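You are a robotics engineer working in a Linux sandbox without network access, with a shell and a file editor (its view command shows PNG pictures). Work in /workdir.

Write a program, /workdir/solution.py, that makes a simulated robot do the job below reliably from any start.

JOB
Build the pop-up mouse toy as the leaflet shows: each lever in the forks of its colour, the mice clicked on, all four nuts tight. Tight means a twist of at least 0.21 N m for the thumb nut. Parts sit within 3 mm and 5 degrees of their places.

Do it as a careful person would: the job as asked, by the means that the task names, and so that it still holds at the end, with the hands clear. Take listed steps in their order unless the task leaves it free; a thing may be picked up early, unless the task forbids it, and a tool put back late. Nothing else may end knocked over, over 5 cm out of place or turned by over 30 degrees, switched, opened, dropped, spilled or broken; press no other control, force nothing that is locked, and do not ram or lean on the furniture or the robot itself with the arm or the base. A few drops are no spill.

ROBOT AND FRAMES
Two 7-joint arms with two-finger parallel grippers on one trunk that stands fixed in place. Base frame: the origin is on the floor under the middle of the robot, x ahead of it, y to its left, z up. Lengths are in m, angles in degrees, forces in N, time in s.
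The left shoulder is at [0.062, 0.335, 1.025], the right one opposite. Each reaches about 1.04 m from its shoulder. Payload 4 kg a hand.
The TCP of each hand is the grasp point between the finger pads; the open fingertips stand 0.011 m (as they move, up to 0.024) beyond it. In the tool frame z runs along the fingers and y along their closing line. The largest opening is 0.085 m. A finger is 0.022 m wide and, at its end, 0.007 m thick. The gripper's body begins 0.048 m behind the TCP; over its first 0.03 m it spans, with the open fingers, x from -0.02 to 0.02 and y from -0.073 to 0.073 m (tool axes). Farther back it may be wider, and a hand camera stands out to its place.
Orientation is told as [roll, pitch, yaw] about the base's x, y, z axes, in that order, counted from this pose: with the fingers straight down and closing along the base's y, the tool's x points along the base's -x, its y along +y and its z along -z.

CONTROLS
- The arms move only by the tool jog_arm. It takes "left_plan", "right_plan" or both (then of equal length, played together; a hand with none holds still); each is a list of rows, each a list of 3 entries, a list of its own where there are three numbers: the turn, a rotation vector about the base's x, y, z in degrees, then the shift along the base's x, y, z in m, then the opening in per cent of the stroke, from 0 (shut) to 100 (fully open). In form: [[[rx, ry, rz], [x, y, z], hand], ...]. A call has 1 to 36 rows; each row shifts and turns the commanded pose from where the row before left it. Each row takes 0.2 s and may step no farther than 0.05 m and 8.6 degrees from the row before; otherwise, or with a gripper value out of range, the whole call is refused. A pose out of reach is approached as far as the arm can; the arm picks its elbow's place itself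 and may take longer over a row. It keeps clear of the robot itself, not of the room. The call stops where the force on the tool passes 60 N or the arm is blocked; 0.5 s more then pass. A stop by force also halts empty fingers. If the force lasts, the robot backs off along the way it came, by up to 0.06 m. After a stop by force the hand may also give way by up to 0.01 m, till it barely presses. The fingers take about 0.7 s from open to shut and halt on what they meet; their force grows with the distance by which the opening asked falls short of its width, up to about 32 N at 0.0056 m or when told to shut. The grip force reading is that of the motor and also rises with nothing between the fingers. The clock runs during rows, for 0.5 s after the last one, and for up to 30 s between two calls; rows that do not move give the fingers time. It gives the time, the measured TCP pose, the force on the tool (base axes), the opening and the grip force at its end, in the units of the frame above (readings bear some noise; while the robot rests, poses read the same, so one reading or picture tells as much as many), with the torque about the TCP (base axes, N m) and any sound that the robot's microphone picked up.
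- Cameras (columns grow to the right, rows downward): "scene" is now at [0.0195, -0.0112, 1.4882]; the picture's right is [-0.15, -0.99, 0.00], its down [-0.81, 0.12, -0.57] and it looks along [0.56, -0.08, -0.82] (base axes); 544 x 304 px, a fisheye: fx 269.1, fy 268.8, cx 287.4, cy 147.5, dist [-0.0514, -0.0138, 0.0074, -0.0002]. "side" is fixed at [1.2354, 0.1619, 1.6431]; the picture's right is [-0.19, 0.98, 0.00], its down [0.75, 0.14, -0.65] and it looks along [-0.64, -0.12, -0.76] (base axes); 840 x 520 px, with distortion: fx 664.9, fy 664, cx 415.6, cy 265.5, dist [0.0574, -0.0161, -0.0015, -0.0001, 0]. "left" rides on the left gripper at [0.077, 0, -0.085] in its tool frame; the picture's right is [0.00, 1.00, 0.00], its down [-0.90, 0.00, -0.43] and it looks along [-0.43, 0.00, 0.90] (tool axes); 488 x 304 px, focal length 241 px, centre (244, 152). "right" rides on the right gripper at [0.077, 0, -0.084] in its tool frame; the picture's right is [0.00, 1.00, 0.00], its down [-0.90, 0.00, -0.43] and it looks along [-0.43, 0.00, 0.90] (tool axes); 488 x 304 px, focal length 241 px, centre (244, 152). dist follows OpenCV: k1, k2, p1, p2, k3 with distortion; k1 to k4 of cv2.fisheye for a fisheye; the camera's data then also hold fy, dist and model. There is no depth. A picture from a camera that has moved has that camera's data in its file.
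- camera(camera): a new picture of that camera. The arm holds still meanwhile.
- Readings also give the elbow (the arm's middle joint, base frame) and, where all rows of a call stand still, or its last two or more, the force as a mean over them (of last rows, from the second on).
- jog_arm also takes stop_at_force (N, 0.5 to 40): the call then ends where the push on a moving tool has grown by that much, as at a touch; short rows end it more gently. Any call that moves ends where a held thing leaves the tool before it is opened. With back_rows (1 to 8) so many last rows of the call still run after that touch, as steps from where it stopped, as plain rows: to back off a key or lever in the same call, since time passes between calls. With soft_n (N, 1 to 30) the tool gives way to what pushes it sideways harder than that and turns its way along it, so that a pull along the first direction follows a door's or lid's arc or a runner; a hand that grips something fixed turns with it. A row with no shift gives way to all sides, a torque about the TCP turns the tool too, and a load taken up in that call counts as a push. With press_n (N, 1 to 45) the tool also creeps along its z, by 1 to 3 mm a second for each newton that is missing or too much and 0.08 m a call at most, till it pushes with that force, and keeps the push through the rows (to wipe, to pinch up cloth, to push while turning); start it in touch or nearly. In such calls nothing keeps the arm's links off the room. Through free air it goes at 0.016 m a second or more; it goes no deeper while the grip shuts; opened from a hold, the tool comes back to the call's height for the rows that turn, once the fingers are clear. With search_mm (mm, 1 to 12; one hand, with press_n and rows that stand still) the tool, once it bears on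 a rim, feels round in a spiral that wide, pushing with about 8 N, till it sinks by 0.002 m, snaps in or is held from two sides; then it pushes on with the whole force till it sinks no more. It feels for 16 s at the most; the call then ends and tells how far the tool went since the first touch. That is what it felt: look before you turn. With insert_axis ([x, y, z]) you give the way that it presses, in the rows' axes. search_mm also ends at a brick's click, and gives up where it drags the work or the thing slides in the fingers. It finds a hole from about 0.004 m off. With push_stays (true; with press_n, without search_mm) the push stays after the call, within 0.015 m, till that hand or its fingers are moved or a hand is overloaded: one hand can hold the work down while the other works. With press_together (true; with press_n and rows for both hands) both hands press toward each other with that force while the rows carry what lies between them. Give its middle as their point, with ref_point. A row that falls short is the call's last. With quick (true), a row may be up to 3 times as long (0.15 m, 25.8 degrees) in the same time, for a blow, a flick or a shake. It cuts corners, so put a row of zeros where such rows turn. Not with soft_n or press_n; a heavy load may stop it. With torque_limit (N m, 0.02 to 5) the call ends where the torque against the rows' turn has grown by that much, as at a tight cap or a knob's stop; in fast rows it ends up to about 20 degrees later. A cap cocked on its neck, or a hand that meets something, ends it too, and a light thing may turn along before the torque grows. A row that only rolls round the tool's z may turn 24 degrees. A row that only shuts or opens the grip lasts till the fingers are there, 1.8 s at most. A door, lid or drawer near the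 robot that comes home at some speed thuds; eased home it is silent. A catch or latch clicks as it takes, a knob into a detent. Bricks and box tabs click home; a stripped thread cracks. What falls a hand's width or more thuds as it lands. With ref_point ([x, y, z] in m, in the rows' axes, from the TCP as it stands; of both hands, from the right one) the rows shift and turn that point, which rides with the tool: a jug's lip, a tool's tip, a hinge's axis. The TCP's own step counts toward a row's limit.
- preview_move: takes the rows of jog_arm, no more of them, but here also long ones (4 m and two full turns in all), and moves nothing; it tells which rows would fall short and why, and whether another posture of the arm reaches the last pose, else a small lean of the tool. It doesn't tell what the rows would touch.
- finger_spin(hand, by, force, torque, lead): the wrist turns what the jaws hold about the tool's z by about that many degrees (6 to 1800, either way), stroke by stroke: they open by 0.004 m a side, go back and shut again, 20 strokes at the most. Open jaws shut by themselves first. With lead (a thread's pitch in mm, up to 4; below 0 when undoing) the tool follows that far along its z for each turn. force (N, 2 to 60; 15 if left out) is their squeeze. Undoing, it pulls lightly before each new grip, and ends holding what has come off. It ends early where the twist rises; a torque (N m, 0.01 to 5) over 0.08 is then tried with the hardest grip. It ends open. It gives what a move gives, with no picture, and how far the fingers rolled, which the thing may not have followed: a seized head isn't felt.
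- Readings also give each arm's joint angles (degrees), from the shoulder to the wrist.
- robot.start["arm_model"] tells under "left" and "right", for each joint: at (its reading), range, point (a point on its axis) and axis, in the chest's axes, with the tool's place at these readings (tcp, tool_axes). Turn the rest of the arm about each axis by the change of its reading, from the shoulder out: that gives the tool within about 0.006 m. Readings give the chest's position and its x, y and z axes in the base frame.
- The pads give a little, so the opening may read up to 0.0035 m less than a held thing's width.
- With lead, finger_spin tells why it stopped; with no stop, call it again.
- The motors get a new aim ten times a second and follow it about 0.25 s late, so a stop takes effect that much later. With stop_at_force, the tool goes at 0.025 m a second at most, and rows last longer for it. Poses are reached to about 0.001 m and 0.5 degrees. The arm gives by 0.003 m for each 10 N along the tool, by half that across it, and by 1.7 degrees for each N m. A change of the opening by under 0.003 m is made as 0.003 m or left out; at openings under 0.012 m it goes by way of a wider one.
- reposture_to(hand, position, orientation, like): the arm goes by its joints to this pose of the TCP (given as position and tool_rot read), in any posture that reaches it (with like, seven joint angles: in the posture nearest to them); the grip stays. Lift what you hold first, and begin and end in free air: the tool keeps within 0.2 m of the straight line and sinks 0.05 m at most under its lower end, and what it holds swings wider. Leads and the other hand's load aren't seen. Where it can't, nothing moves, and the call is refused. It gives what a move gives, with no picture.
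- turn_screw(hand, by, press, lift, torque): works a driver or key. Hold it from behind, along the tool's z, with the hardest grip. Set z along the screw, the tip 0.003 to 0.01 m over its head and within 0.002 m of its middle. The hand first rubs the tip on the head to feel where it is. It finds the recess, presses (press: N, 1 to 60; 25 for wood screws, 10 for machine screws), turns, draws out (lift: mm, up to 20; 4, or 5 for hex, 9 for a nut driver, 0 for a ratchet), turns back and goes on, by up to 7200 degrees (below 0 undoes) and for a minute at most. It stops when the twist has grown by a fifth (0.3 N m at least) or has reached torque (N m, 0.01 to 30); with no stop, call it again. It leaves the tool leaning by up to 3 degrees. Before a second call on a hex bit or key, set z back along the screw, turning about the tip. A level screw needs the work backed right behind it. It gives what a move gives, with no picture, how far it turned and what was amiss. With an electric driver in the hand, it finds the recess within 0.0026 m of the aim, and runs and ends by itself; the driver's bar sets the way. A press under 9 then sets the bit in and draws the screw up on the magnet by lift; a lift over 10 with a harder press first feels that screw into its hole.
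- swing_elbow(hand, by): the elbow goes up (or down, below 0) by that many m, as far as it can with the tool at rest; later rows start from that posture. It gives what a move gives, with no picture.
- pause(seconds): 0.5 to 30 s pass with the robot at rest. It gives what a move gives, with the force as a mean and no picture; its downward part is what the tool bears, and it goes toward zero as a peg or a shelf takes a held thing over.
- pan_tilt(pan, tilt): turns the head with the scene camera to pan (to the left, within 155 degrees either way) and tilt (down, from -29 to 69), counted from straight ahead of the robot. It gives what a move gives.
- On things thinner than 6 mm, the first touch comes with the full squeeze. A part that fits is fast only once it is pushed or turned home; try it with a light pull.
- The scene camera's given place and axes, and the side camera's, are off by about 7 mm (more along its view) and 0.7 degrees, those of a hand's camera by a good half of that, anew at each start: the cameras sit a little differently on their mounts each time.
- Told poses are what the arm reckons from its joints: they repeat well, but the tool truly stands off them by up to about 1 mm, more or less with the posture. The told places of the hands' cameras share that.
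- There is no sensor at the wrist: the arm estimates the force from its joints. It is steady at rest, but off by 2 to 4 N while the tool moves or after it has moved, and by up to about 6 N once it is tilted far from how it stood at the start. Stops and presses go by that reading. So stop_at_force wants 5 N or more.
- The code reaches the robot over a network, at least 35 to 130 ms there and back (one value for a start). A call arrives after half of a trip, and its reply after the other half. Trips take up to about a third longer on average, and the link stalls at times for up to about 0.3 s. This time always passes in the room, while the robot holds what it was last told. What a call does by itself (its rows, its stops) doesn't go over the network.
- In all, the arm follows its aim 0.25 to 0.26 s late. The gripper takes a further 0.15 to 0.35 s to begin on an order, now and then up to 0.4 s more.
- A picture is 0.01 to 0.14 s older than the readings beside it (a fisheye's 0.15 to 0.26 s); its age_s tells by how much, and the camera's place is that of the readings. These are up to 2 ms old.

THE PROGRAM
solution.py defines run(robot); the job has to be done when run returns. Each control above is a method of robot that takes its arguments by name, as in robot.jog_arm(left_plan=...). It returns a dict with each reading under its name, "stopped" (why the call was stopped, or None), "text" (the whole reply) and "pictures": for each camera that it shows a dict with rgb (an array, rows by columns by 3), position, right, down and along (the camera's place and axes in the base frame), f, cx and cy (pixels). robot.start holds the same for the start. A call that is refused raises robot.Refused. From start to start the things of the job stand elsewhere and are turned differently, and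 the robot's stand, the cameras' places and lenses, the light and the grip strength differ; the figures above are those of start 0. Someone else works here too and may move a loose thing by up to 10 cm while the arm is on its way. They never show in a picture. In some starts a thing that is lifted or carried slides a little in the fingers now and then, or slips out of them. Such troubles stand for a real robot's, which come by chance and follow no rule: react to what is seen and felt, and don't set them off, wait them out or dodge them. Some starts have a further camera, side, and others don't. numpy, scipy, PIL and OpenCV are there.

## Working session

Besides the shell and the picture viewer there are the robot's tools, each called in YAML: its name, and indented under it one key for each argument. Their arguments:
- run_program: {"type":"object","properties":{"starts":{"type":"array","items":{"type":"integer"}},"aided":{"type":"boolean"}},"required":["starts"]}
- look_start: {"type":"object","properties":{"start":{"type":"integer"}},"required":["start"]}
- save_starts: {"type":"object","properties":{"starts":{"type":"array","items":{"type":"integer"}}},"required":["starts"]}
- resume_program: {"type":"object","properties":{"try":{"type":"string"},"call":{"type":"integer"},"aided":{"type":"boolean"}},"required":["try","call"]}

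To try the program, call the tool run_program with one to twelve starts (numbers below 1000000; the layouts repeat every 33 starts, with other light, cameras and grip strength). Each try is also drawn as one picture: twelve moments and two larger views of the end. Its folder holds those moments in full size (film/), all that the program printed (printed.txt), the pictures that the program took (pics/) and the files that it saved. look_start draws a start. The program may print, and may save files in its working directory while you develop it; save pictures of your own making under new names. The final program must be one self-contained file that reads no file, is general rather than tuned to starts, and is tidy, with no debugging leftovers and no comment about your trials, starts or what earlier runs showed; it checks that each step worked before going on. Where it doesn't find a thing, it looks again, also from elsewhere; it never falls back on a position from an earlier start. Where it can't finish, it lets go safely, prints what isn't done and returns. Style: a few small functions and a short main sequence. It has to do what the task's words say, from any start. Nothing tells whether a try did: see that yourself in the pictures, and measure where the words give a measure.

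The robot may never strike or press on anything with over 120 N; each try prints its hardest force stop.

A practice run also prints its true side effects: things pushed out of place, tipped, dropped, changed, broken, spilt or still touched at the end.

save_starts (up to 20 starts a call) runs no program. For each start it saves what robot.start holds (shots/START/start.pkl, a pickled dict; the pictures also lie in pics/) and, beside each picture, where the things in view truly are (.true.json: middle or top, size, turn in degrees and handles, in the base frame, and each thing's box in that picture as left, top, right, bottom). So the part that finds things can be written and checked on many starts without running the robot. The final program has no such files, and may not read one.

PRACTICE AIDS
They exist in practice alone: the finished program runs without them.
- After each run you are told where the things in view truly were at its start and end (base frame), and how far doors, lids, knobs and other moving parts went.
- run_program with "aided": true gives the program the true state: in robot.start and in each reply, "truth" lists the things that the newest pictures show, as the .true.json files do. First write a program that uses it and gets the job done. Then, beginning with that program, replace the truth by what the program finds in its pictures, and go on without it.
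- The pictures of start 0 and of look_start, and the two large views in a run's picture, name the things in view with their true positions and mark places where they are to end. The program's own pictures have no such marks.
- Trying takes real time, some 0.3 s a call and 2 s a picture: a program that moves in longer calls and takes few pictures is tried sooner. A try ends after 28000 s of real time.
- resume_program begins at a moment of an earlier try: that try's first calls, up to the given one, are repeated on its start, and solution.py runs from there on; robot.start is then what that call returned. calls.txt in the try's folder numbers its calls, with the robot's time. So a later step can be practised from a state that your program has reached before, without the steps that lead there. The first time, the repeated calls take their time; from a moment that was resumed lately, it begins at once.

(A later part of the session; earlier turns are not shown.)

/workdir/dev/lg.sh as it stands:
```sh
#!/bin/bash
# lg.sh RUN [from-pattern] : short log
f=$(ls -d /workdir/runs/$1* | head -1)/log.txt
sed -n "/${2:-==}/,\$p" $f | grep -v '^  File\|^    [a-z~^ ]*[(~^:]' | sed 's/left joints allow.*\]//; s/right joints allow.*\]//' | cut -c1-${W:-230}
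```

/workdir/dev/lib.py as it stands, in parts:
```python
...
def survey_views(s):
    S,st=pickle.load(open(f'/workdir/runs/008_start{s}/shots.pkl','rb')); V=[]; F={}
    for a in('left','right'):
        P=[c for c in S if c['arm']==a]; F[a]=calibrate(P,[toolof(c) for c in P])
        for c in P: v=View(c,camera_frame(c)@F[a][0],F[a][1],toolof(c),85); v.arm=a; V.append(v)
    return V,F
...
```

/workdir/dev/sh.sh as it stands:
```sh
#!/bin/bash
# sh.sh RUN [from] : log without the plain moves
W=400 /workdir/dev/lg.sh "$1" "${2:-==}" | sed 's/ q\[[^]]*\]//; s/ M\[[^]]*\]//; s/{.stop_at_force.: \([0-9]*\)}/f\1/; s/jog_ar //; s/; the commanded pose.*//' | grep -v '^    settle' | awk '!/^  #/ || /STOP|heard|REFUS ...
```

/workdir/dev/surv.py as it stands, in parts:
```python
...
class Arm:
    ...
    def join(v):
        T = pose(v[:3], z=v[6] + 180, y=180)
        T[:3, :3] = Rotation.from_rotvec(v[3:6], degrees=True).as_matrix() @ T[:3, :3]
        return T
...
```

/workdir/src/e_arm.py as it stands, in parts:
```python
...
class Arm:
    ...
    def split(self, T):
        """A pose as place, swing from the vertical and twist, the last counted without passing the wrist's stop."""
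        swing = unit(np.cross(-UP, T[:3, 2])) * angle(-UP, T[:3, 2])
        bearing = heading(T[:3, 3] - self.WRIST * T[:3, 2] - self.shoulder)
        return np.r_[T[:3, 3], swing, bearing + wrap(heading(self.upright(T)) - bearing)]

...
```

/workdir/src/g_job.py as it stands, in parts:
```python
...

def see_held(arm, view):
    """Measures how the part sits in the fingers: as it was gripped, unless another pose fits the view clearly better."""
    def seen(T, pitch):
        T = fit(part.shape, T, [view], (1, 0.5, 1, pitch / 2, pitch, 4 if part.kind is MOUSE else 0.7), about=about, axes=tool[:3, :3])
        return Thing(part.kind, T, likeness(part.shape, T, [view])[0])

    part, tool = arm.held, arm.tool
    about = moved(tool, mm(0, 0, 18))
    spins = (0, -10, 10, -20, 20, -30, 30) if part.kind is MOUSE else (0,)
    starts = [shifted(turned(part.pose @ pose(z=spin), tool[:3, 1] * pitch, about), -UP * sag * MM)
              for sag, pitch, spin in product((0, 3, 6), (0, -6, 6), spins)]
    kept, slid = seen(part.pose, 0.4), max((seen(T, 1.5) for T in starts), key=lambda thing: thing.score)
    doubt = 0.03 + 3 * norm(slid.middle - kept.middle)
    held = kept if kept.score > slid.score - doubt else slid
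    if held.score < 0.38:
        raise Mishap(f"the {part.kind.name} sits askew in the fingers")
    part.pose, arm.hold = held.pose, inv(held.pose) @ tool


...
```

```bash
cd /workdir/dev && W=260 ./sh.sh 026_start160 | awk '/== rear left nut/{f=1} f' | grep -E 'finger|see_base|==|misfit|inspect|over nut' | cut -c1-260; cat ../runs/026_start160/printed.txt | tail -5
```

```text
== rear left nut (state at call 404, t723)
see_base [633.3 18.6 750.3 0.1 0.3 11.4] d[0.3 0.1 -0.3][0.3 0.4 0.2] 
over nut [-0.2 0.2 6.4]
  #440 t872 finger l  {'by': 1800, 'lead': np.float64(1.25), 'torque': 0.36} p[663.3 132.0 860.3] r[-0.2 -0.5 -13.3] F[-1.0 1.6 0.3] g42.0  fingers rolled: 910.0 | strokes: 6
over nut [1.0 1.3 4.2]
  #441 t932 finger l  {'by': 1800, 'lead': np.float64(1.25), 'torque': 0.36} p[663.1 132.4 858.7] r[-0.3 0.1 -13.3] F[-1.7 -0.6 0.6] g42.0  fingers rolled: 720.0 | strokes: 5
over nut [0.8 1.7 2.6]
  #442 t995 finger l  {'by': 1800, 'lead': np.float64(1.25), 'torque': 0.36} p[662.8 131.1 857.0] r[0.4 0.7 118.6] F[-1.0 -0.1 0.3] g42.0 STOP the twist at the wrist rose to the torque asked for fingers rolled: 580.0 | strokes: 6 | stopped: the twist at the wr
over nut [0.5 0.4 0.9]
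!! see_base: Mishap the base has moved
!! inspect: Mishap the base has moved
== survey
== make_room (state at call 490, t1060)
== rear left nut (state at call 490, t1060)
see_base [577.4 51.4 750.5 -0.0 0.3 -21.8] d[0.5 -0.1 0.5][0.1 -0.1 0.2] 
  #499 t1158 finger l  {'by': -540, 'lead': np.float64(-1.25)} p[659.9 129.7 857.8] r[1.5 -1.8 -165.5] F[-1.0 1.0 0.5] g43.3  fingers rolled: -540.0 | strokes: 6
  #500 t1202 finger l  {'by': 1800, 'lead': np.float64(1.25), 'torque': 0.36} p[659.1 129.7 855.4] r[1.7 1.6 97.1] F[-1.4 1.1 0.8] g42.0 STOP the twist at the wrist rose to the torque asked for fingers rolled: 506.0 | strokes: 5 | stopped: the twist at the wri
over nut [-3.9 0.4 1.0]
see_base [572.1 52.8 750.1 0.0 -0.3 -23.0] d[-0.7 1.5 -0.4][-0.2 -0.5 -1.2] 
misfit rear left nut [0.3 -0.2 0.0 0.1 -0.4 106.6] across 0.4 up 0.0 turn 0.4 fast True 
inspect rear left nut True
== rear right nut (state at call 504, t1206)
see_base [570.1 53.5 750.6 0.0 0.5 -23.5] d[-2.0 0.8 0.5][0.3 0.7 -0.4] 
over nut [0.2 -0.3 7.2]
  #518 t1301 finger r  {'by': 1800, 'lead': np.float64(1.25), 'torque': 0.36} p[576.3 -63.5 860.1] r[-0.2 -0.2 22.1] F[3.3 1.0 1.9] g43.5  fingers rolled: 870.0 | strokes: 6
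over nut [0.9 -1.7 4.5]
  #519 t1361 finger r  {'by': 1800, 'lead': np.float64(1.25), 'torque': 0.36} p[576.1 -63.2 858.5] r[0.9 0.1 22.1] F[1.3 1.3 2.3] g42.8  fingers rolled: 720.0 | strokes: 5
over nut [0.7 -1.4 2.9]
  #520 t1428 finger r  {'by': 1800, 'lead': np.float64(1.25), 'torque': 0.36} p[575.4 -62.8 856.5] r[-0.6 0.2 -161.4] F[1.9 2.4 1.6] g43.3 STOP the twist at the wrist rose to the torque asked for fingers rolled: 592.0 | strokes: 6 | stopped: the twist at the w
over nut [0.0 -1.0 0.9]
see_base [569.5 52.1 750.2 -0.1 0.4 -23.7] d[0.1 -0.9 -0.4][-0.1 -0.0 -0.2] 
misfit rear right nut [-0.5 0.2 -0.0 -0.4 0.3 -137.4] across 0.5 up -0.0 turn 0.5 fast True 
inspect rear right nut True
== front left nut (state at call 524, t1433)
see_base [570.0 52.1 749.6 0.0 0.4 -23.6] d[0.5 0.0 -0.5][0.1 -0.0 0.1] 
over nut [-0.2 -0.1 7.0]
  #546 t1547 finger l  {'by': 1800, 'lead': np.float64(1.25), 'torque': 0.36} p[596.1 155.0 860.5] r[0.6 0.1 -34.2] F[-1.1 0.4 0.1] g42.0  fingers rolled: 910.0 | strokes: 6
over nut [0.4 0.4 4.5]
  #547 t1607 finger l  {'by': 1800, 'lead': np.float64(1.25), 'torque': 0.36} p[596.8 154.5 859.5] r[0.4 0.1 -24.1] F[-0.9 1.7 0.1] g42.0  fingers rolled: 710.0 | strokes: 5
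over nut [1.1 -0.1 3.5]
  #548 t1671 finger l  {'by': 1800, 'lead': np.float64(1.25), 'torque': 0.36} p[596.8 154.8 858.3] r[-0.3 -0.3 144.0] F[-1.2 1.4 -0.2] g42.0 STOP the twist at the wrist rose to the torque asked for fingers rolled: 552.0 | strokes: 6 | stopped: the twist at the
over nut [1.1 0.2 2.3]
see_base [570.0 52.8 749.5 0.1 0.4 -24.0] d[-1.5 -0.0 -0.1][0.0 -0.1 -0.4] 
misfit front left nut [-0.1 0.4 -0.0 0.1 -0.1 153.4] across 0.4 up -0.0 turn 0.2 fast True 
inspect front left nut True
== front right nut (state at call 552, t1676)
see_base [570.0 52.4 750.9 0.3 0.4 -24.3] d[0.0 -0.3 1.4][0.1 -0.1 -0.3] 
over nut [0.4 -0.1 10.0]
over nut [1.1 -0.5 10.4]
over nut [1.0 1.7 11.0]
over nut [-1.0 0.4 11.0]
over nut [-1.5 -0.3 6.4]
  #572 t1778 finger r  {'by': 1800, 'lead': np.float64(1.25), 'torque': 0.36} p[509.5 -34.3 860.4] r[0.6 -0.5 15.9] F[2.8 1.1 2.2] g42.0  fingers rolled: 950.0 | strokes: 6
over nut [-0.3 0.2 3.8]
  #573 t1838 finger r  {'by': 1800, 'lead': np.float64(1.25), 'torque': 0.36} p[509.5 -33.0 858.8] r[-0.8 -0.6 15.7] F[0.8 0.4 2.2] g42.0  fingers rolled: 720.0 | strokes: 5
over nut [-0.3 1.5 2.2]
  #574 t1890 finger r  {'by': 1800, 'lead': np.float64(1.25), 'torque': 0.36} p[509.0 -34.0 857.8] r[0.2 1.1 109.9] F[0.6 0.0 1.6] g42.0 STOP the twist at the wrist rose to the torque asked for fingers rolled: 501.0 | strokes: 5 | stopped: the twist at the wri
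over nut [-0.8 0.5 1.2]
see_base [568.6 53.3 750.8 0.2 0.5 -24.8] d[-0.5 -0.4 -0.1][-0.0 0.1 -0.5] 
misfit front right nut [-0.7 0.6 -0.1 0.4 -0.6 43.5] across 0.9 up -0.1 turn 0.7 fast True 
inspect front right nut True
Looking over the table again: the base has moved.
The toy is built.
```

```bash
cd /workdir/runs && for r in 025_* 026_*; do echo "## $r"; awk '/screw_home/{f=1} f&&/^see_base/{print; f=0}' $r/log.txt | cut -c1-120; done; grep -h 'finger ' 025*/log.txt 026*/log.txt | grep STOP | sed 's/.*M\[/M[/; s/ q\[[^]]*\]//' | cut -c1-250 | head -60
```

```text
## 025_start149
see_base [584.5 -38.8 749.8 0.2 -0.0 -1.2] d[1.4 -0.5 -0.4][0.1 0.0 -0.0] 
see_base [584.5 -39.1 750.3 0.0 -0.1 -1.3] d[-0.2 -0.3 0.1][0.0 0.1 -0.2] 
see_base [583.8 -38.3 750.0 0.2 0.2 -0.9] d[0.4 -1.0 0.2][-0.0 -0.0 0.4] 
see_base [583.5 -38.6 749.9 0.2 -0.0 -0.8] d[-0.9 -0.2 -0.3][0.1 0.1 0.0] 
## 025_start150
## 025_start151
see_base [608.1 -22.8 749.7 0.2 0.2 16.9] d[1.0 -0.3 -0.8][0.4 0.6 0.3] 
see_base [607.9 -23.7 750.1 0.0 0.1 16.0] d[1.2 0.4 -0.3][0.0 0.1 -0.5] 
see_base [607.5 -24.1 750.2 -0.0 0.3 15.7] d[0.9 1.1 0.3][0.1 0.1 -0.4] 
see_base [607.7 -23.3 750.1 0.2 0.1 15.6] d[0.7 0.1 0.3][0.2 -0.1 -0.1] 
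## 025_start153
see_base [580.6 70.1 749.9 0.3 -0.0 2.7] d[-0.0 1.7 -0.7][0.4 0.1 0.2] 
see_base [580.3 68.3 749.9 -0.0 -0.2 2.4] d[1.6 0.1 -0.0][0.1 0.1 -0.4] 
see_base [579.1 69.5 749.8 0.1 0.1 2.5] d[-0.1 1.2 -0.6][0.4 0.4 0.2] 
see_base [579.4 68.3 749.9 0.1 -0.0 2.7] d[0.6 -0.5 0.1][0.1 0.2 0.1] 
## 025_start157
see_base [651.4 10.5 749.4 0.3 -0.4 -0.8] d[-0.2 -0.9 -0.3][-0.0 -0.0 -0.6] 
see_base [649.4 7.9 751.3 0.0 0.1 -2.0] d[1.4 0.3 -0.5][-0.1 0.2 -1.6] 
see_base [648.8 7.3 749.8 0.1 -0.4 -2.6] d[-0.1 -2.6 0.7][-0.2 -0.3 -0.2] 
see_base [648.8 9.4 751.2 0.1 0.0 -2.7] d[-0.8 -1.4 -0.3][-0.0 -0.0 -0.4] 
## 025_start158
see_base [656.5 -29.0 749.3 -0.0 -0.2 3.4] d[1.4 0.9 -0.6][-0.1 -0.4 -0.2] 
see_base [654.2 -30.1 749.9 0.1 0.0 3.1] d[0.9 0.6 -0.0][-0.1 -0.0 -0.5] 
see_base [651.1 -29.9 748.9 0.1 0.2 4.6] d[3.6 1.0 0.1][-0.0 -0.2 1.6] 
see_base [647.9 -30.8 750.0 0.1 0.2 3.6] d[2.3 0.4 0.5][-0.2 0.0 -0.9] 
## 026_start159
see_base [643.1 -29.1 749.5 0.3 -0.2 -6.5] d[-0.6 0.1 -1.1][-0.0 -0.0 0.0] 
see_base [642.4 -31.1 749.2 -0.1 -0.2 -7.0] d[0.3 -0.9 0.2][-0.0 0.1 -0.5] 
see_base [641.2 -28.4 749.3 0.4 -0.2 -7.0] d[1.0 -1.0 -0.3][0.3 -0.2 0.0] 
see_base [639.6 -30.1 749.1 -0.1 -0.1 -7.2] d[-0.7 0.2 0.2][0.0 0.2 -0.5] 
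## 026_start160
see_base [577.4 51.4 750.5 -0.0 0.3 -21.8] d[0.5 -0.1 0.5][0.1 -0.1 0.2] 
see_base [572.1 52.8 750.1 0.0 -0.3 -23.0] d[-0.7 1.5 -0.4][-0.2 -0.5 -1.2] 
see_base [569.5 52.1 750.2 -0.1 0.4 -23.7] d[0.1 -0.9 -0.4][-0.1 -0.0 -0.2] 
see_base [570.0 52.8 749.5 0.1 0.4 -24.0] d[-1.5 -0.0 -0.1][0.0 -0.1 -0.4] 
see_base [568.6 53.3 750.8 0.2 0.5 -24.8] d[-0.5 -0.4 -0.1][-0.0 0.1 -0.5] 
## 026_start163
see_base [644.1 63.5 749.8 -0.2 -0.0 -1.5] d[0.7 -1.4 -0.2][-0.1 0.1 0.5] 
see_base [641.4 64.1 750.7 0.3 0.6 -2.8] d[0.3 0.1 -0.6][-0.0 0.1 -0.8] 
see_base [642.1 63.6 749.8 0.0 0.1 -2.4] d[0.2 -0.3 -0.1][0.1 0.0 -0.2] 
see_base [642.9 65.2 751.3 0.7 0.3 -2.7] d[0.9 1.3 1.5][0.6 -0.2 0.2] 
## 026_start164
## 026_start178
see_base [621.4 -75.0 750.1 -0.1 0.5 -6.5] d[-0.3 0.4 -0.3][0.0 -0.0 -0.3] 
see_base [619.4 -75.0 750.8 -0.1 0.5 -6.8] d[0.8 -2.0 0.2][-0.1 0.0 0.1] 
see_base [619.7 -75.6 750.7 -0.0 0.5 -6.9] d[-0.3 -2.2 0.1][-0.1 0.0 0.1] 
see_base [620.8 -76.3 751.1 0.3 0.2 -7.6] d[2.4 0.9 0.5][0.4 -0.3 -0.6] 
see_base [619.1 -77.5 751.9 -0.4 0.7 -7.2] d[2.0 -1.2 -0.0][-0.5 0.3 0.6] 
see_base [619.3 -75.5 751.1 0.3 0.5 -7.2] d[0.9 0.1 -0.2][0.2 -0.1 0.0] 
## 026_start179
see_base [619.8 3.2 750.4 -0.2 0.5 10.8] d[0.4 -0.8 1.0][-0.3 0.8 -0.2] 
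see_base [619.8 3.7 749.5 0.1 0.2 10.6] d[0.2 0.0 0.1][0.2 0.1 -0.3] 
see_base [619.4 4.0 749.8 -0.0 0.2 11.2] d[1.9 0.0 0.4][0.2 -0.1 0.5] 
see_base [618.0 3.6 749.2 0.0 0.3 10.9] d[0.7 0.2 -0.0][0.1 0.0 -0.4] 
M[-0.14 0.05 -0.03] g41.9 STOP the twist at the wrist rose to the torque asked for fingers rolled: 578.0 | strokes: 6 | stopped: the twist at the wrist rose to the torque asked for
M[-0.17 -0.04 0.00] g43.2 STOP the twist at the wrist rose to the torque asked for fingers rolled: 578.0 | strokes: 6 | stopped: the twist at the wrist rose to the torque asked for
M[0.03 -0.10 0.03] g43.2 STOP the twist at the wrist rose to the torque asked for fingers rolled: 501.0 | strokes: 5 | stopped: the twist at the wrist rose to the torque asked for
M[-0.46 -0.23 -0.08] g41.9 STOP the twist at the wrist rose to the torque asked for fingers rolled: 372.0 | strokes: 5 | stopped: the twist at the wrist rose to the torque asked for
M[-0.35 -0.15 0.01] g43.2 STOP the twist at the wrist rose to the torque asked for fingers rolled: 511.0 | strokes: 5 | stopped: the twist at the wrist rose to the torque asked for
M[-0.06 -0.13 -0.18] g43.2 STOP the twist at the wrist rose to the torque asked for fingers rolled: 547.0 | strokes: 6 | stopped: the twist at the wrist rose to the torque asked for
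M[-0.19 -0.25 -0.04] g44.2 STOP the twist at the wrist rose to the torque asked for fingers rolled: 578.0 | strokes: 7 | stopped: the twist at the wrist rose to the torque asked for
M[0.08 -0.15 -0.32] g43.2 STOP the twist at the wrist rose to the torque asked for fingers rolled: 566.0 | strokes: 6 | stopped: the twist at the wrist rose to the torque asked for
M[-0.15 0.21 -0.06] g43.2 STOP the twist at the wrist rose to the torque asked for fingers rolled: 333.0 | strokes: 4 | stopped: the twist at the wrist rose to the torque asked for
M[-0.15 -0.18 -0.12] g42.4 STOP the twist at the wrist rose to the torque asked for fingers rolled: 553.0 | strokes: 6 | stopped: the twist at the wrist rose to the torque asked for
M[0.22 0.10 -0.08] g42.0 STOP the twist at the wrist rose to the torque asked for fingers rolled: 322.0 | strokes: 4 | stopped: the twist at the wrist rose to the torque asked for
M[-0.08 -0.08 -0.02] g43.2 STOP the twist at the wrist rose to the torque asked for fingers rolled: 398.0 | strokes: 5 | stopped: the twist at the wrist rose to the torque asked for
M[0.15 0.03 0.00] g42.4 STOP the twist at the wrist rose to the torque asked for fingers rolled: 541.0 | strokes: 6 | stopped: the twist at the wrist rose to the torque asked for
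M[-0.25 0.24 -0.01] g42.4 STOP the twist at the wrist rose to the torque asked for fingers rolled: 398.0 | strokes: 5 | stopped: the twist at the wrist rose to the torque asked for
M[0.27 0.07 -0.23] g42.4 STOP the twist at the wrist rose to the torque asked for fingers rolled: 321.0 | strokes: 4 | stopped: the twist at the wrist rose to the torque asked for
M[-0.17 -0.09 -0.04] g43.3 STOP the twist at the wrist rose to the torque asked for fingers rolled: 578.0 | strokes: 6 | stopped: the twist at the wrist rose to the torque asked for
M[-0.32 -0.07 0.13] g42.1 STOP the twist at the wrist rose to the torque asked for fingers rolled: 502.0 | strokes: 5 | stopped: the twist at the wrist rose to the torque asked for
M[-0.12 0.00 -0.11] g42.1 STOP the twist at the wrist rose to the torque asked for fingers rolled: 553.0 | strokes: 6 | stopped: the twist at the wrist rose to the torque asked for
M[-0.23 -0.17 -0.04] g43.2 STOP the twist at the wrist rose to the torque asked for fingers rolled: 604.0 | strokes: 6 | stopped: the twist at the wrist rose to the torque asked for
M[0.05 0.35 0.10] g43.2 STOP the twist at the wrist rose to the torque asked for fingers rolled: 552.0 | strokes: 6 | stopped: the twist at the wrist rose to the torque asked for
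M[0.16 0.00 -0.09] g43.2 STOP the twist at the wrist rose to the torque asked for fingers rolled: 372.0 | strokes: 5 | stopped: the twist at the wrist rose to the torque asked for
M[0.08 -0.14 -0.06] g42.4 STOP the twist at the wrist rose to the torque asked for fingers rolled: 604.0 | strokes: 6 | stopped: the twist at the wrist rose to the torque asked for
M[0.09 -0.12 0.06] g42.4 STOP the twist at the wrist rose to the torque asked for fingers rolled: 552.0 | strokes: 6 | stopped: the twist at the wrist rose to the torque asked for
M[-0.31 -0.32 0.00] g42.4 STOP the twist at the wrist rose to the torque asked for fingers rolled: 2.0 | strokes: 2 | stopped: the twist at the wrist rose to the torque asked for
M[0.12 0.00 0.07] g42.0 STOP the twist at the wrist rose to the torque asked for fingers rolled: 580.0 | strokes: 6 | stopped: the twist at the wrist rose to the torque asked for
M[-0.08 -0.11 0.02] g42.0 STOP the twist at the wrist rose to the torque asked for fingers rolled: 506.0 | strokes: 5 | stopped: the twist at the wrist rose to the torque asked for
M[-0.35 0.33 -0.12] g43.3 STOP the twist at the wrist rose to the torque asked for fingers rolled: 592.0 | strokes: 6 | stopped: the twist at the wrist rose to the torque asked for
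M[-0.05 0.04 0.05] g42.0 STOP the twist at the wrist rose to the torque asked for fingers rolled: 552.0 | strokes: 6 | stopped: the twist at the wrist rose to the torque asked for
M[-0.14 0.00 -0.34] g42.0 STOP the twist at the wrist rose to the torque asked for fingers rolled: 501.0 | strokes: 5 | stopped: the twist at the wrist rose to the torque asked for
M[-0.05 0.15 0.21] g42.2 STOP the twist at the wrist rose to the torque asked for fingers rolled: 373.0 | strokes: 5 | stopped: the twist at the wrist rose to the torque asked for
M[0.08 -0.12 -0.18] g43.2 STOP the twist at the wrist rose to the torque asked for fingers rolled: 604.0 | strokes: 6 | stopped: the twist at the wrist rose to the torque asked for
M[-0.16 -0.16 0.20] g42.2 STOP the twist at the wrist rose to the torque asked for fingers rolled: 2.0 | strokes: 2 | stopped: the twist at the wrist rose to the torque asked for
M[-0.03 -0.28 -0.23] g42.2 STOP the twist at the wrist rose to the torque asked for fingers rolled: 476.0 | strokes: 5 | stopped: the twist at the wrist rose to the torque asked for
M[-0.23 0.10 -0.01] g42.4 STOP the twist at the wrist rose to the torque asked for fingers rolled: 553.0 | strokes: 6 | stopped: the twist at the wrist rose to the torque asked for
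M[-0.01 0.01 -0.37] g0.0 STOP the grip shut on nothing fingers rolled: 210.0 | strokes: 2 | stopped: the grip shut on nothing
M[0.00 -0.07 0.00] g7.2 STOP the grip shut on nothing fingers rolled: 210.0 | strokes: 2 | stopped: the grip shut on nothing
M[0.24 -0.03 -0.05] g42.4 STOP the twist at the wrist rose to the torque asked for fingers rolled: 501.0 | strokes: 5 | stopped: the twist at the wrist rose to the torque asked for
M[0.29 -0.03 0.16] g42.4 STOP the twist at the wrist rose to the torque asked for fingers rolled: 732.0 | strokes: 7 | stopped: the twist at the wrist rose to the torque asked for
M[0.07 0.10 -0.18] g42.4 STOP the twist at the wrist rose to the torque asked for fingers rolled: 501.0 | strokes: 5 | stopped: the twist at the wrist rose to the torque asked for
M[-0.05 0.00 0.08] g43.9 STOP the twist at the wrist rose to the torque asked for fingers rolled: 320.0 | strokes: 4 | stopped: the twist at the wrist rose to the torque asked for
M[-0.11 -0.15 -0.03] g42.4 STOP the twist at the wrist rose to the torque asked for fingers rolled: 553.0 | strokes: 6 | stopped: the twist at the wrist rose to the torque asked for
M[0.09 -0.57 0.06] g42.4 STOP the twist at the wrist rose to the torque asked for fingers rolled: 398.0 | strokes: 5 | stopped: the twist at the wrist rose to the torque asked for
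M[0.23 -0.56 -0.06] g42.4 STOP the twist at the wrist rose to the torque asked for fingers rolled: 373.0 | strokes: 5 | stopped: the twist at the wrist rose to the torque asked for
```

```bash
cd /workdir/runs && ls 026_start160; cat > ../dev/ov.py <<'E'
# ov.py kind RUN... : heights felt in lower
import sys,re,glob
kind=sys.argv[1]
for d in sorted(sum((glob.glob('/workdir/runs/'+p) for p in sys.argv[2:]),[])):
    try: L=open(d+'/log.txt').read().split('\n')
    except: continue
    on=False; out=[]; held=''
    for l in L:
        if l.startswith('see_held'): held=re.sub(r'.* d\[','[',l).strip()
        if l.startswith('- lower'): on=True; cur=[]; continue
        if on and l.startswith('over '):
            if kind in l: cur.append(l.split()[-1].rstrip(']'))
        if on and (l.startswith('- ') or l.startswith('!!')):
            on=False
            if cur: out.append(' '.join(cur)+('!' if l[0]=='!' else ''))
    if out: print(d.split('/')[-1],' | '.join(out))
E
python ../dev/ov.py nut '01[6-9]*' '02*'
```

```text
calls.txt
film
film.png
log.txt
pics
printed.txt
rec.pkl
solution.py
016_start132 6.1 | 6.8 | 9.8
017_start132 6.3 | 6.0 | 6.3 | 4.8
017_start134 7.3 | 10.2 | 7.8
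017_start137 10.7 11.9 12.0 7.6 | 10.6 | 10.6 | 7.8 | 6.8
018_start138 6.5 | 10.3 10.8 10.8 10.6 10.0 6.2 | 7.6 | 7.0
018_start139 7.2 | 6.7 | 7.7 | 6.9
018_start140 7.6 | 10.1 10.5 10.7 6.1 | 7.1 | 9.5 13.9 14.0 14.1 9.3 13.9 14.1 13.9 14.0 14.0 13.9 14.0 13.9 14.0 9.3 13.9 13.9 13.9 13.8 13.9 13.9 13.9 13.8 13.9 13.9 13.9 9.4 13.9 14.0 14.2 14.2! | 14.6 9.7 9.7 14.2 9.7 14.2 14.3 14.5 14.3 14.3 14.5 14.5 14.5 14.3 14.2 14.4 14.2 14.3 14.3 14.3 14.1 14.3 14.1 14.2 14.3 14.2 14.1 9.6 13.6 14.6 14.2! | 14.5 9.6 14.4 14.3 9.7 14.4 14.3 14.5 14.4 14.4 14.4 14.6 14.3 14.5 14.3 13.9 14.5 14.2 14.4 14.2 14.1 14.4 14.4 14.5 14.5 14.4 14.4 9.9 9.8 13.8 14.3! | 13.9 9.1 13.0 9.1 14.1 9.2 13.7 13.8 13.8 13.8 13.7 13.7 13.8 13.7 13.9 13.8 13.5 13.7 14.0 13.7 14.0 13.8 13.8 13.7 13.7 13.9 13.8 13.9 13.3 13.9 13.6! | 9.2 14.0 14.0 13.8 14.1 13.7 12.5 14.0 14.0 13.9 13.9 14.0 13.8 13.7 14.1 9.1 13.6 14.0 13.9 13.8 13.8 13.8 13.9 13.9 13.6 13.7 13.9 9.1 14.0 13.7 13.9! | 9.1 9.3 14.0 9.3 13.9 13.8 14.0 13.9 13.9 14.0 13.9 13.7 13.9 12.7 12.6 13.3 13.8 14.0 14.0 14.1 13.8 14.0 13.9 14.1 14.0 13.3 9.4 13.9 13.8 13.7 13.7! | 9.0
018_start156 6.7 | 7.0 | 6.3 | 7.0
019_start137 6.5 | 13.2 13.3 12.9 13.2 13.3 13.1 13.1 13.0 13.0 12.7 12.9 13.0 13.0 12.9 12.9 11.6 12.0 11.9 12.0 12.3 12.0 12.2 12.0 12.1 12.2 12.2 12.3 12.1 12.2 12.2 12.1! | 14.1 14.0 14.2 14.3 14.0 14.1 13.8 14.4 14.1 14.0 13.8 13.9 13.9 14.1 14.0 14.0 14.0 13.7 13.9 13.9 13.8 13.8 13.9 13.9 13.7 13.8 14.0 13.8 13.9 13.8 14.0! | 14.5 14.7 14.4 14.6 14.4 14.4 14.5 14.3 14.3 14.4 14.4 14.3 14.1 14.4 14.3 14.5 14.4 14.3 14.3 14.1 14.2 14.2 14.3 14.3 14.2 14.2 14.1 14.1 14.2 13.9 14.1!
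019_start152 7.8 | 7.6 | 12.0 6.8 | 7.9
019_start162 6.3 | 7.0 | 7.1 | 13.8 14.5 9.0
021_start141 7.8 | 10.0 11.2 11.2 10.7 11.0 6.7 | 7.1 | 7.7
021_start142 7.0 | 7.4 | 6.7 | 13.7 13.5 8.8
021_start144 6.9 | 7.8 | 6.5 | 6.8
021_start154 9.4 9.7 9.5 6.1 | 6.7 | 7.4 | 10.8 11.0 10.9 10.9 10.6 10.8 10.6 10.8 10.8 6.3
021_start155 9.1 10.5 10.3 10.3 5.8 | 6.9 | 7.0 | 7.4
023_start147 6.8 | 7.3 | 7.9 | 7.4
023_start148 6.4 | 7.8 | 13.5 9.1 9.0 13.0 13.7 13.8 13.9 13.9 13.9 13.9 14.0 13.1 9.2 | 6.7
025_start149 9.9 11.2 10.5 10.9 6.6 | 6.6 | 10.7 10.6 11.3 11.1 6.7 | 6.6
025_start151 8.5 | 6.7 | 7.3 | 7.2
025_start153 10.7 11.1 10.8 9.3 6.7 | 7.8 | 5.3 | 7.2
025_start157 6.6 | 10.4 10.4 10.3 5.6 | 7.8 | 6.7
025_start158 7.4 | 6.7 | 7.4 | 7.4
026_start159 9.6 10.2 9.1 9.5 5.5 | 7.1 | 7.2 | 8.1
026_start160 6.4 | 7.2 | 7.0 | 10.0 10.4 11.0 11.0 6.4
026_start163 7.3 | 6.7 | 7.1 | 6.8
026_start178 11.6 11.7 7.0 | 10.1 10.1 10.1 10.0 9.3 8.9 | 11.4 11.4 11.6 11.4 11.6 8.0 | 10.1 10.7 11.1 11.2 6.4 | 8.9 | 9.4 10.1 10.3 10.4 5.5
026_start179 8.2 | 7.2 | 7.4 | 7.1
```

```bash
cd /workdir/runs && for k in lever mouse spacer board; do echo "#### $k"; python ../dev/ov.py $k '02*'; done
```

```text
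#### lever
020_start161 2.6
021_start141 -1.3 | 1.2 | 0.5 | -0.2
021_start142 -0.2 | 2.7 | 0.8 | -1.7
021_start143 0.4 | 0.4 | -1.2 | 0.1
021_start144 0.4 | 1.1 | 0.4 | -0.0
021_start154 -0.6 | 1.0 | 0.4 | 3.2
021_start155 -0.8 | -0.2 | 0.3 | -0.5
023_start145 -0.1 | 3.4 | 0.9 | 0.1
023_start146 -0.4 | 0.1 | 1.3 | 0.3
023_start147 -0.6 | 0.7 | -1.4 | -0.1
023_start148 -1.1 | 0.9 | -1.1 | 6.7
025_start149 0.1 | 0.9 | 5.2 | 0.1
025_start150 -0.1 | 0.1 | 0.5 | 0.4
025_start151 -0.3 | 0.4 | 1.5 | -1.1
025_start153 -0.1 | 0.3 | 0.8 | -0.2
025_start157 -0.0 | -0.0 | 0.4 | -0.3
025_start158 -0.8 | 0.4 | 0.4 | -0.7
026_start159 0.1 | 0.1 | 0.8 | 0.4
026_start160 -0.2 | 0.6 | 2.8 | -0.3
026_start163 -0.6 | 0.9 | 0.2 | -1.4
026_start164 -0.3 | 1.0 | -0.2 | 0.9
026_start178 -0.5 | 1.6 | 0.3 | 2.1 | 0.4
026_start179 0.5 | 0.4 | 1.3 | -0.2
#### mouse
021_start141 7.0 | 5.9 | 7.3 | 8.7
021_start142 7.0 | 7.8 | 4.8 | 6.3
021_start143 7.9 | 5.7 | 6.0 | 6.4
021_start144 6.7 | 5.4 | 7.0 | 8.4
021_start154 8.5 | 6.0 | 8.0 | 5.7
021_start155 7.2 | 8.3 | 6.8 | 6.3
023_start145 7.1 | 7.5 | 6.1
023_start146 7.8
023_start147 7.5 | 6.2 | 6.5 | 5.2
023_start148 6.7 | 7.1 | 8.1 | 6.7
024_start146 5.0
025_start149 8.5 | 7.4 | 7.1 | 7.4
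025_start150 8.4 | 6.8 | 5.3
025_start151 6.9 | 8.1 | 7.5 | 9.0
025_start153 5.9 | 6.0 | 6.8 | 6.5
025_start157 6.9 | 6.4 | 5.5 | 6.7
025_start158 6.4 | 5.6 | 6.7 | 8.2
026_start159 6.4 | 5.0 | 6.4 | 6.2
026_start160 5.5 | 4.7 | 4.6 | 7.8
026_start163 7.3 | 7.6 | 8.0 | 7.7
026_start164 8.2 | 6.1 | 5.9 | 14.8 14.7 15.6 15.5 15.6 14.7 14.8 14.5 14.8 15.0 15.7 15.8 15.7 15.4 15.5 15.5 14.3 14.7 13.7 13.9 14.6 14.4 15.8 15.8 15.4 15.5 15.6 14.8 13.7 14.2 11.7! | 3.7
026_start178 5.0 | 4.8 | 4.6 | 7.8
026_start179 6.3 | 5.7 | 8.5 | 6.9
#### spacer
021_start141 55.4 | 62.6 | 63.2 | 74.1 74.3 62.9
021_start142 62.0 | 72.5 73.6 73.7 55.7 | 73.9 76.2 75.1 74.9 63.4 | 61.9
021_start143 56.3 | 55.7 | 55.9 | 56.1
021_start144 56.3 | 56.1 | 56.6 | 56.1
021_start154 56.3 | 55.9 | 56.4 | 55.8
021_start155 56.0 | 55.3 | 56.1 | 55.7
023_start147 56.0 | 73.9 76.0 73.8 73.7 74.5 55.4 | 56.0 | 62.4
023_start148 72.2 72.4 73.4 71.7 | 55.8 | 55.9 | 56.4
025_start149 55.8 | 55.9 | 55.8 | 62.0
025_start151 73.3 75.3 74.0 56.2 | 56.3 | 55.9 | 56.5
025_start153 62.3 | 55.9 | 55.6 | 55.9
025_start157 56.1 | 55.3 | 56.2 | 56.2
025_start158 55.7 | 56.1 | 56.2 | 56.3
026_start159 56.0 | 55.5 | 55.1 | 55.4
026_start160 55.6 | 55.4 | 55.9 | 56.4
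026_start163 56.2 | 55.7 | 55.5 | 55.8
026_start164 56.0 | 55.9 | 77.9 77.8 77.9 77.9 76.3 62.8 | 55.5
026_start178 55.9 | 56.3 | 55.8 | 56.1
026_start179 55.6 | 56.2 | 56.2 | 55.9
#### board
021_start141 5.3
021_start142 0.2
021_start144 7.5
021_start154 0.1
021_start155 0.3
022_start143 -0.1
023_start147 0.9
023_start148 -0.4
025_start149 0.2
025_start151 0.3
025_start153 -0.2
025_start157 8.7
025_start158 -0.2
026_start159 0.3
026_start160 0.7
026_start163 7.9
026_start164 9.8 | 15.5 15.0 16.1 15.5 15.0 17.8 17.4 18.3 19.7 18.6 18.3 17.6 18.1 18.1 17.6 17.1 17.7 17.6 18.1 18.4 19.4 19.0 21.6 21.7 21.6 21.7 21.8 21.9 21.7 21.4 21.2!
026_start178 0.7
026_start179 -0.4
```

```bash
cd /workdir/dev && A=1 W=220 ./sh.sh 026_start178 | awk '/#556 /{f=1} /#585 /{f=0} f' | cut -c1-200; A=1 W=220 ./sh.sh 026_start178 | awk '/#1008 /{f=1} f' | grep -vE '^  #.* (l|r) [0-9]+  p' | cut -c1-180
```

```text
  #556 t1246 r 8  p[400.5 -559.8 1000.1] r[-0.1 0.1 155.0] F[-0.8 -1.2 -1.0] g84.8  
survey 17s leaflet 0.63 [824.8 -7.8 752.7 -0.1 0.1 -0.8]; lever tray 0.79 [609.6 213.6 748.4 -0.8 0.0 0.3]; spacer tray 0.79 [607.8 -396.0 749.1 -0.3 0.2 0.2]; base 0.00 [618.8 -75.1 750.8 -0.0 0.7 -6
== make_room (state at call 556, t1246)
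== rear right nut (state at call 556, t1246)
- approach
plan 0.4s nut right w29 pick [703.1 -313.9 779.2 179.6 -4.4 -48.9] lean 4 put [657.2 -184.5 855.3 -179.5 0.5 38.1] lean 1 final True
  #557 t1264 r 1  p[400.4 -559.8 1000.1] r[0.0 0.1 155.0] F[-0.9 -1.2 -1.0] g84.8  
  #558 t1269 repost r   p[400.0 -560.4 999.7] r[0.0 0.1 155.2] F[-0.1 -0.8 0.1] g84.8  
  #559 t1272 r 14  p[702.9 -313.4 828.9] r[0.6 4.4 131.0] F[-0.3 -1.3 -1.0] g84.8  
see_part nut [706.4 -316.1 762.6 0.0 0.0 10.6] d[2.4 -1.0 3.0][3.6 2.7 -0.4] 
see_around 0.1s spacer tray d[1.8 -0.6 2.1][0.2 -0.0 0.0]
plan 0.5s nut right w29 pick [706.4 -316.1 782.2 180.0 0.1 -49.4] lean 0 put [657.2 -184.5 855.3 -179.5 0.5 38.1] lean 1 final True
- grip
  #561 t1274 r 4  p[705.9 -316.1 830.0] r[-0.1 -0.2 130.5] F[-0.3 -0.8 -1.4] g41.5  
  #562 t1276 r 2  p[706.8 -315.8 807.0] r[-0.1 -0.2 130.5] F[-0.6 -1.1 0.5] g41.5  
  #563 t1278 r 8 f7 p[706.1 -316.0 781.9] r[-0.1 -0.2 130.5] F[-0.5 0.0 0.5] g41.5  
  #564 t1279 r 3  p[706.1 -316.6 782.4] r[0.2 0.2 130.5] F[-0.5 0.1 0.3] g28.1  
- line_up
  #565 t1283 r 16  p[657.7 -184.4 893.7] r[-0.4 -0.5 -142.1] F[-0.3 -0.9 -1.2] g28.1  
see_held [657.9 -183.7 873.4 0.7 -0.1 98.2] d[0.4 0.7 -0.7][-0.0 0.1 0.3] score 0.53 
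see_base [619.7 -75.4 750.6 0.1 0.5 -7.0] d[0.9 -0.3 -0.2][0.1 -0.2 -0.0] 
see_stud d[-0.8 0.1 0.0][0.0 0.0 0.0]
- lower
  #567 t1286 r 4  p[656.1 -185.0 872.7] r[-0.4 -0.5 -142.2] F[-0.1 -1.2 -0.1] g28.1  
  #568 t1288 r 15 f6 p[656.7 -184.9 867.2] r[-0.3 -0.3 -142.2] F[-0.4 -0.4 0.5] g28.1 STOP row 9 (right hand) touch 
over nut [0.3 0.6 11.4]
  #569 t1289 r 2  p[657.2 -186.3 873.2] r[-0.7 -0.1 -142.1] F[0.5 -0.4 -0.4] g28.1  
  #570 t1291 r 15 f6 p[657.2 -185.7 867.2] r[-0.7 -0.1 -142.1] F[0.3 -0.7 -0.6] g28.1 STOP row 9 (right hand) touch 
over nut [0.8 -0.2 11.4]
  #571 t1292 r 2  p[656.6 -184.9 872.4] r[-0.3 -0.5 -142.1] F[1.1 -1.0 -0.8] g28.1  
  #572 t1295 r 15 f6 p[657.1 -184.7 867.4] r[-0.3 -0.4 -142.1] F[0.2 -1.3 0.0] g28.1 STOP row 9 (right hand) touch 
over nut [0.7 0.8 11.6]
  #573 t1296 r 2  p[656.0 -184.6 872.4] r[-0.3 -0.5 -142.1] F[-0.5 -1.2 -0.2] g28.1  
  #574 t1298 r 15 f6 p[656.1 -184.8 867.2] r[-0.3 -0.4 -142.1] F[-0.1 -0.9 1.2] g28.1 STOP row 9 (right hand) touch 
over nut [-0.3 0.7 11.4]
  #575 t1299 r 2  p[655.3 -185.7 872.8] r[-0.7 -0.1 -142.6] F[-0.3 -2.0 -0.5] g28.1  
  #576 t1302 r 15 f6 p[654.9 -185.6 867.4] r[-0.7 -0.2 -142.6] F[0.0 -2.6 0.3] g28.1 STOP row 9 (right hand) touch 
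over nut [-1.5 -0.1 11.6]
  #577 t1303 r 2  p[656.0 -186.0 872.4] r[-0.3 -0.5 -142.1] F[-0.5 -2.9 0.8] g28.1  
  #578 t1306 r 15 f6 p[655.6 -186.3 863.8] r[-0.3 -0.5 -142.1] F[-1.8 -0.9 0.1] g28.1 STOP row 11 (right hand) touch 
over nut [-0.8 -0.8 8.0]
- screw_home
  #579 t1329 finger r  {'by': 1800, 'lead': np.float64(1.25), 'torque': 0.36} p[656.7 -184.5 862.0] r[-0.3 -0.5 -172.1] F[-0.6 0.6 0.0] g7.2 STOP the grip shut on nothing fingers rolled: 210.0 | strok
  #580 t1331 r 3  p[656.7 -184.5 862.1] r[-0.3 -0.5 -172.1] F[-0.5 -0.2 0.1] g41.3  
  #581 t1332 r 4  p[656.8 -184.5 897.7] r[-0.3 -0.5 -172.1] F[-0.2 -0.4 -0.5] g41.3  
  #582 t1334 r 4  p[656.5 -184.2 911.9] r[-0.3 -0.5 -172.1] F[0.4 -0.3 0.5] g85.2  
see_base [619.7 -75.6 750.7 -0.0 0.5 -6.9] d[-0.3 -2.2 0.1][-0.1 0.0 0.1] 
!! see_part: Mishap the nut is not where it was
!! inspect: Mishap the nut is not where it was
!! build: Mishap the nut is not where it was
- clear_hands
  #584 t1336 r 3  p[656.4 -184.2 911.8] r[-0.3 -0.5 -172.1] F[0.3 -0.3 0.5] g85.2  
survey 18s leaflet 0.64 [824.6 -38.6 750.3 -0.1 -0.1 -0.8]; lever tray 0.79 [609.5 213.6 748.2 -0.7 0.2 0.2]; spacer tray 0.78 [605.7 -395.8 749.1 -0.3 0.3 0.5]; base 0.00 [617.9 -
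== make_room (state at call 1008, t2488)
- approach
plan 1.6s nut right w29 pick [621.3 -154.7 853.9 -179.5 6.4 -72.7] lean 6 put [521.8 -316.6 783.0 180.0 20.0 30.0] lean 20 final True
  #1010 t2513 repost r   p[400.5 -560.4 999.8] r[0.1 0.0 154.9] F[-0.6 -1.8 -0.5] g85.2  
see_part nut [618.6 -153.6 833.2 -26.2 30.3 -5.6] d[-2.3 -0.7 0.7][-15.5 29.3 -18.9] 
see_around 0.0s
plan 0.7s nut right w29 pick [624.0 -151.3 857.8 -175.0 8.9 45.7] lean 10 put [556.0 200.0 785.2 180.0 -30.0 45.0] lean 30 final True
see_part nut [619.1 -153.9 835.8 -27.1 28.6 -5.7] d[0.4 -0.2 2.7][-0.9 -1.6 0.3] 
see_around 0.0s
plan 0.4s nut right w29 pick [622.6 -152.0 856.4 -176.8 8.4 45.7] lean 9 put [513.1 229.1 781.1 180.0 -30.0 45.0] lean 30 final True
- grip
  #1017 t2528 r 8 f7 p[622.5 -151.9 856.3] r[-3.2 -8.5 -134.3] F[0.5 -1.8 -1.6] g39.1  
- set_down
  #1020 t2538 r 12 f6 p[513.6 228.9 784.8] r[-0.1 30.0 -135.0] F[0.6 -0.7 0.8] g29.3 STOP row 12 (right hand) touch 
- let_go
== front right nut (state at call 1023, t2542)
- approach
plan 1.5s nut left w29 pick [520.0 236.0 782.2 180.0 0.0 30.0] lean 0 put [520.0 184.0 782.2 180.0 0.0 -30.0] lean 0 final False
see_part nut [520.0 237.5 762.6 -0.0 -0.0 45.5] d[0.0 1.5 0.0][-0.0 -0.0 45.5] 
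see_around 0.1s lever tray d[0.3 -2.1 1.1][0.3 -0.2 0.2]
plan 1.7s nut left w29 pick [520.0 237.5 782.2 180.0 -0.0 30.5] lean 0 put [520.0 184.0 782.2 180.0 0.0 -15.0] lean 0 final False
- grip
  #1029 t2559 l 8 f7 p[519.7 237.6 781.8] r[0.3 -0.2 -149.8] F[-0.6 2.1 -0.5] g43.7  
- set_down
  #1032 t2566 l 12 f6 p[519.1 183.9 782.2] r[0.0 -0.2 165.0] F[-0.6 0.8 1.0] g28.1  
- let_go
- approach
plan 0.9s nut right w29 pick [520.0 184.0 782.2 180.0 0.0 -15.0] lean 0 put [587.9 -177.8 856.1 -179.4 0.3 52.7] lean 1 final True
see_part nut [519.7 183.0 762.6 0.0 0.0 45.5] d[-0.3 -1.0 0.0][0.0 0.0 45.5] 
see_around 0.1s lever tray d[0.2 3.3 1.1][0.4 0.0 -0.4]
plan 0.8s nut right w29 pick [519.8 183.0 782.2 180.0 0.0 -14.5] lean 0 put [587.9 -177.8 856.1 -179.4 0.3 52.7] lean 1 final True
- grip
  #1040 t2586 r 8 f7 p[520.2 183.1 782.2] r[-0.1 -0.3 165.4] F[0.3 -1.3 -1.0] g43.2  
- line_up
see_held [587.2 -178.8 874.2 0.4 -0.1 112.4] d[-0.5 -0.5 -0.2][0.0 -0.0 -0.3] score 0.68 
see_base [618.6 -77.1 751.3 0.1 0.5 -7.2] d[0.8 -0.3 0.5][0.1 -0.1 0.1] 
see_stud d[-0.7 0.6 -0.0][0.0 0.0 0.0]
- lower
  #1045 t2597 r 15 f6 p[588.7 -177.3 865.9] r[-0.4 -0.3 -126.8] F[-1.6 -1.0 -1.2] g28.1 STOP row 10 (right hand) touch 
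over nut [0.3 -0.2 9.4]
  #1047 t2600 r 15 f6 p[589.5 -177.4 866.6] r[-0.7 0.0 -127.4] F[-0.9 -1.5 -0.9] g28.1 STOP row 9 (right hand) touch 
over nut [1.1 -0.3 10.1]
  #1049 t2604 r 15 f6 p[589.3 -175.7 866.8] r[-0.5 -0.4 -126.9] F[0.1 -1.8 -0.9] g28.1 STOP row 9 (right hand) touch 
over nut [0.9 1.4 10.3]
  #1051 t2607 r 15 f6 p[587.3 -175.9 866.9] r[-0.5 -0.4 -126.9] F[0.0 -1.8 0.1] g28.1 STOP row 9 (right hand) touch 
over nut [-1.1 1.2 10.4]
  #1053 t2611 r 15 f6 p[587.3 -177.6 862.0] r[-0.2 -0.1 -126.9] F[0.7 -1.5 -2.1] g28.1 STOP row 14 (right hand) touch 
over nut [-1.1 -0.5 5.5]
- screw_home
  #1054 t2675 finger r  {'by': 1800, 'lead': np.float64(1.25), 'torque': 0.36} p[588.9 -176.9 859.6] r[0.3 -0.4 3.0] F[-0.9 -0.5 -1.5] g42.0  fingers rolled: 950.0 | strokes: 6
over nut [1.6 0.2 3.1]
  #1055 t2735 finger r  {'by': 1800, 'lead': np.float64(1.25), 'torque': 0.36} p[587.9 -176.2 858.6] r[-0.7 -0.7 2.8] F[0.8 -1.1 -0.9] g42.4  fingers rolled: 720.0 | strokes: 5
over nut [0.6 0.9 2.1]
  #1056 t2788 finger r  {'by': 1800, 'lead': np.float64(1.25), 'torque': 0.36} p[587.7 -176.7 857.8] r[-0.3 0.5 95.0] F[0.4 -0.5 -0.7] g42.4 STOP the twist at the wrist rose to the
over nut [0.4 0.4 1.3]
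see_base [619.3 -75.5 751.1 0.3 0.5 -7.2] d[0.9 0.1 -0.2][0.2 -0.1 0.0] 
see_part nut [588.3 -176.1 836.0 0.7 -0.3 4.3] d[0.2 0.6 -0.7][0.6 -1.0 26.5] 
misfit front right nut [-0.8 0.8 -0.1 0.3 -0.7 11.5] across 1.1 up -0.1 turn 0.8 fast True 
inspect front right nut True
- clear_hands
  #1063 t2802 repost r   p[400.1 -560.3 999.9] r[0.0 0.1 154.9] F[0.9 0.5 -0.8] g84.8  
  #1066 t2809 repost l   p[400.0 560.2 999.8] r[-0.2 -0.1 -154.8] F[1.0 1.3 -1.8] g49.2  
END t2809 calls 1066 pics 288 cpu 339
```

```bash
cd /workdir/dev && export OMP_NUM_THREADS=1 OPENBLAS_NUM_THREADS=1; A=1 W=220 ./sh.sh 026_start178 | awk '/#627 /{f=1} /#660 /{f=0} f' | grep -E 'see_|over|finger|f6' | cut -c1-170; Z=2 C=2 python rec.py /tmp/o.png 026_start178 495 566
```

```text
see_part nut [765.7 -353.9 763.9 23.6 20.7 54.9] d[1.9 0.9 2.3][3.6 1.3 -2.5] 
see_around 0.1s spacer tray d[1.5 0.0 2.1][-0.0 0.0 -0.1]
  #637 t1439 r 12 f6 p[511.8 178.8 785.5] r[-0.1 30.0 -150.0] F[-0.5 -0.9 1.9] g28.1 STOP row 12 (right hand) touch 
see_part nut [520.2 183.8 762.6 0.0 -0.0 134.5] d[0.2 -0.2 0.0][-0.0 0.0 44.5] 
see_around 0.1s lever tray d[0.3 1.1 2.2][0.6 0.0 -0.1]
see_held [657.0 -185.4 873.9 -0.1 -0.5 143.1] d[-0.4 -0.2 -0.0][0.1 -0.1 0.0] score 0.65 
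see_base [619.8 -75.8 750.6 -0.1 0.5 -6.9] d[0.1 -0.2 -0.5][-0.3 -0.1 0.0] 
see_stud d[-0.8 0.1 0.0][0.0 0.0 0.0]
  #650 t1464 r 15 f6 p[657.3 -184.4 865.6] r[-0.2 -0.5 -141.9] F[0.2 -1.2 -0.6] g28.1 STOP row 10 (right hand) touch 
over nut [-0.1 0.2 10.1]
  #652 t1467 r 15 f6 p[657.6 -184.7 866.2] r[-0.2 -0.5 -141.9] F[-0.7 -1.1 -0.3] g28.1 STOP row 10 (right hand) touch 
over nut [0.2 -0.1 10.7]
  #654 t1471 r 15 f6 p[658.4 -183.3 866.6] r[-0.4 -0.6 -142.3] F[-0.6 -0.9 0.8] g28.1 STOP row 9 (right hand) touch 
over nut [1.0 1.3 11.1]
  #656 t1474 r 15 f6 p[656.5 -183.6 866.7] r[-0.4 -0.6 -141.8] F[0.8 -0.7 1.1] g28.1 STOP row 9 (right hand) touch 
over nut [-0.9 1.0 11.2]
  #658 t1478 r 15 f6 p[656.6 -184.9 861.9] r[0.0 -0.3 -141.8] F[-0.3 -1.5 0.2] g28.1 STOP row 14 (right hand) touch 
over nut [-0.8 -0.3 6.4]
  #659 t1543 finger r  {'by': 1800, 'lead': np.float64(1.25), 'torque': 0.36} p[657.1 -185.1 859.5] r[-0.3 0.6 7.4] F[-0.9 -0.7 -0.1] g42.0  fingers rolled: 930.0 | strok
over nut [0.8 -0.5 4.0]
```

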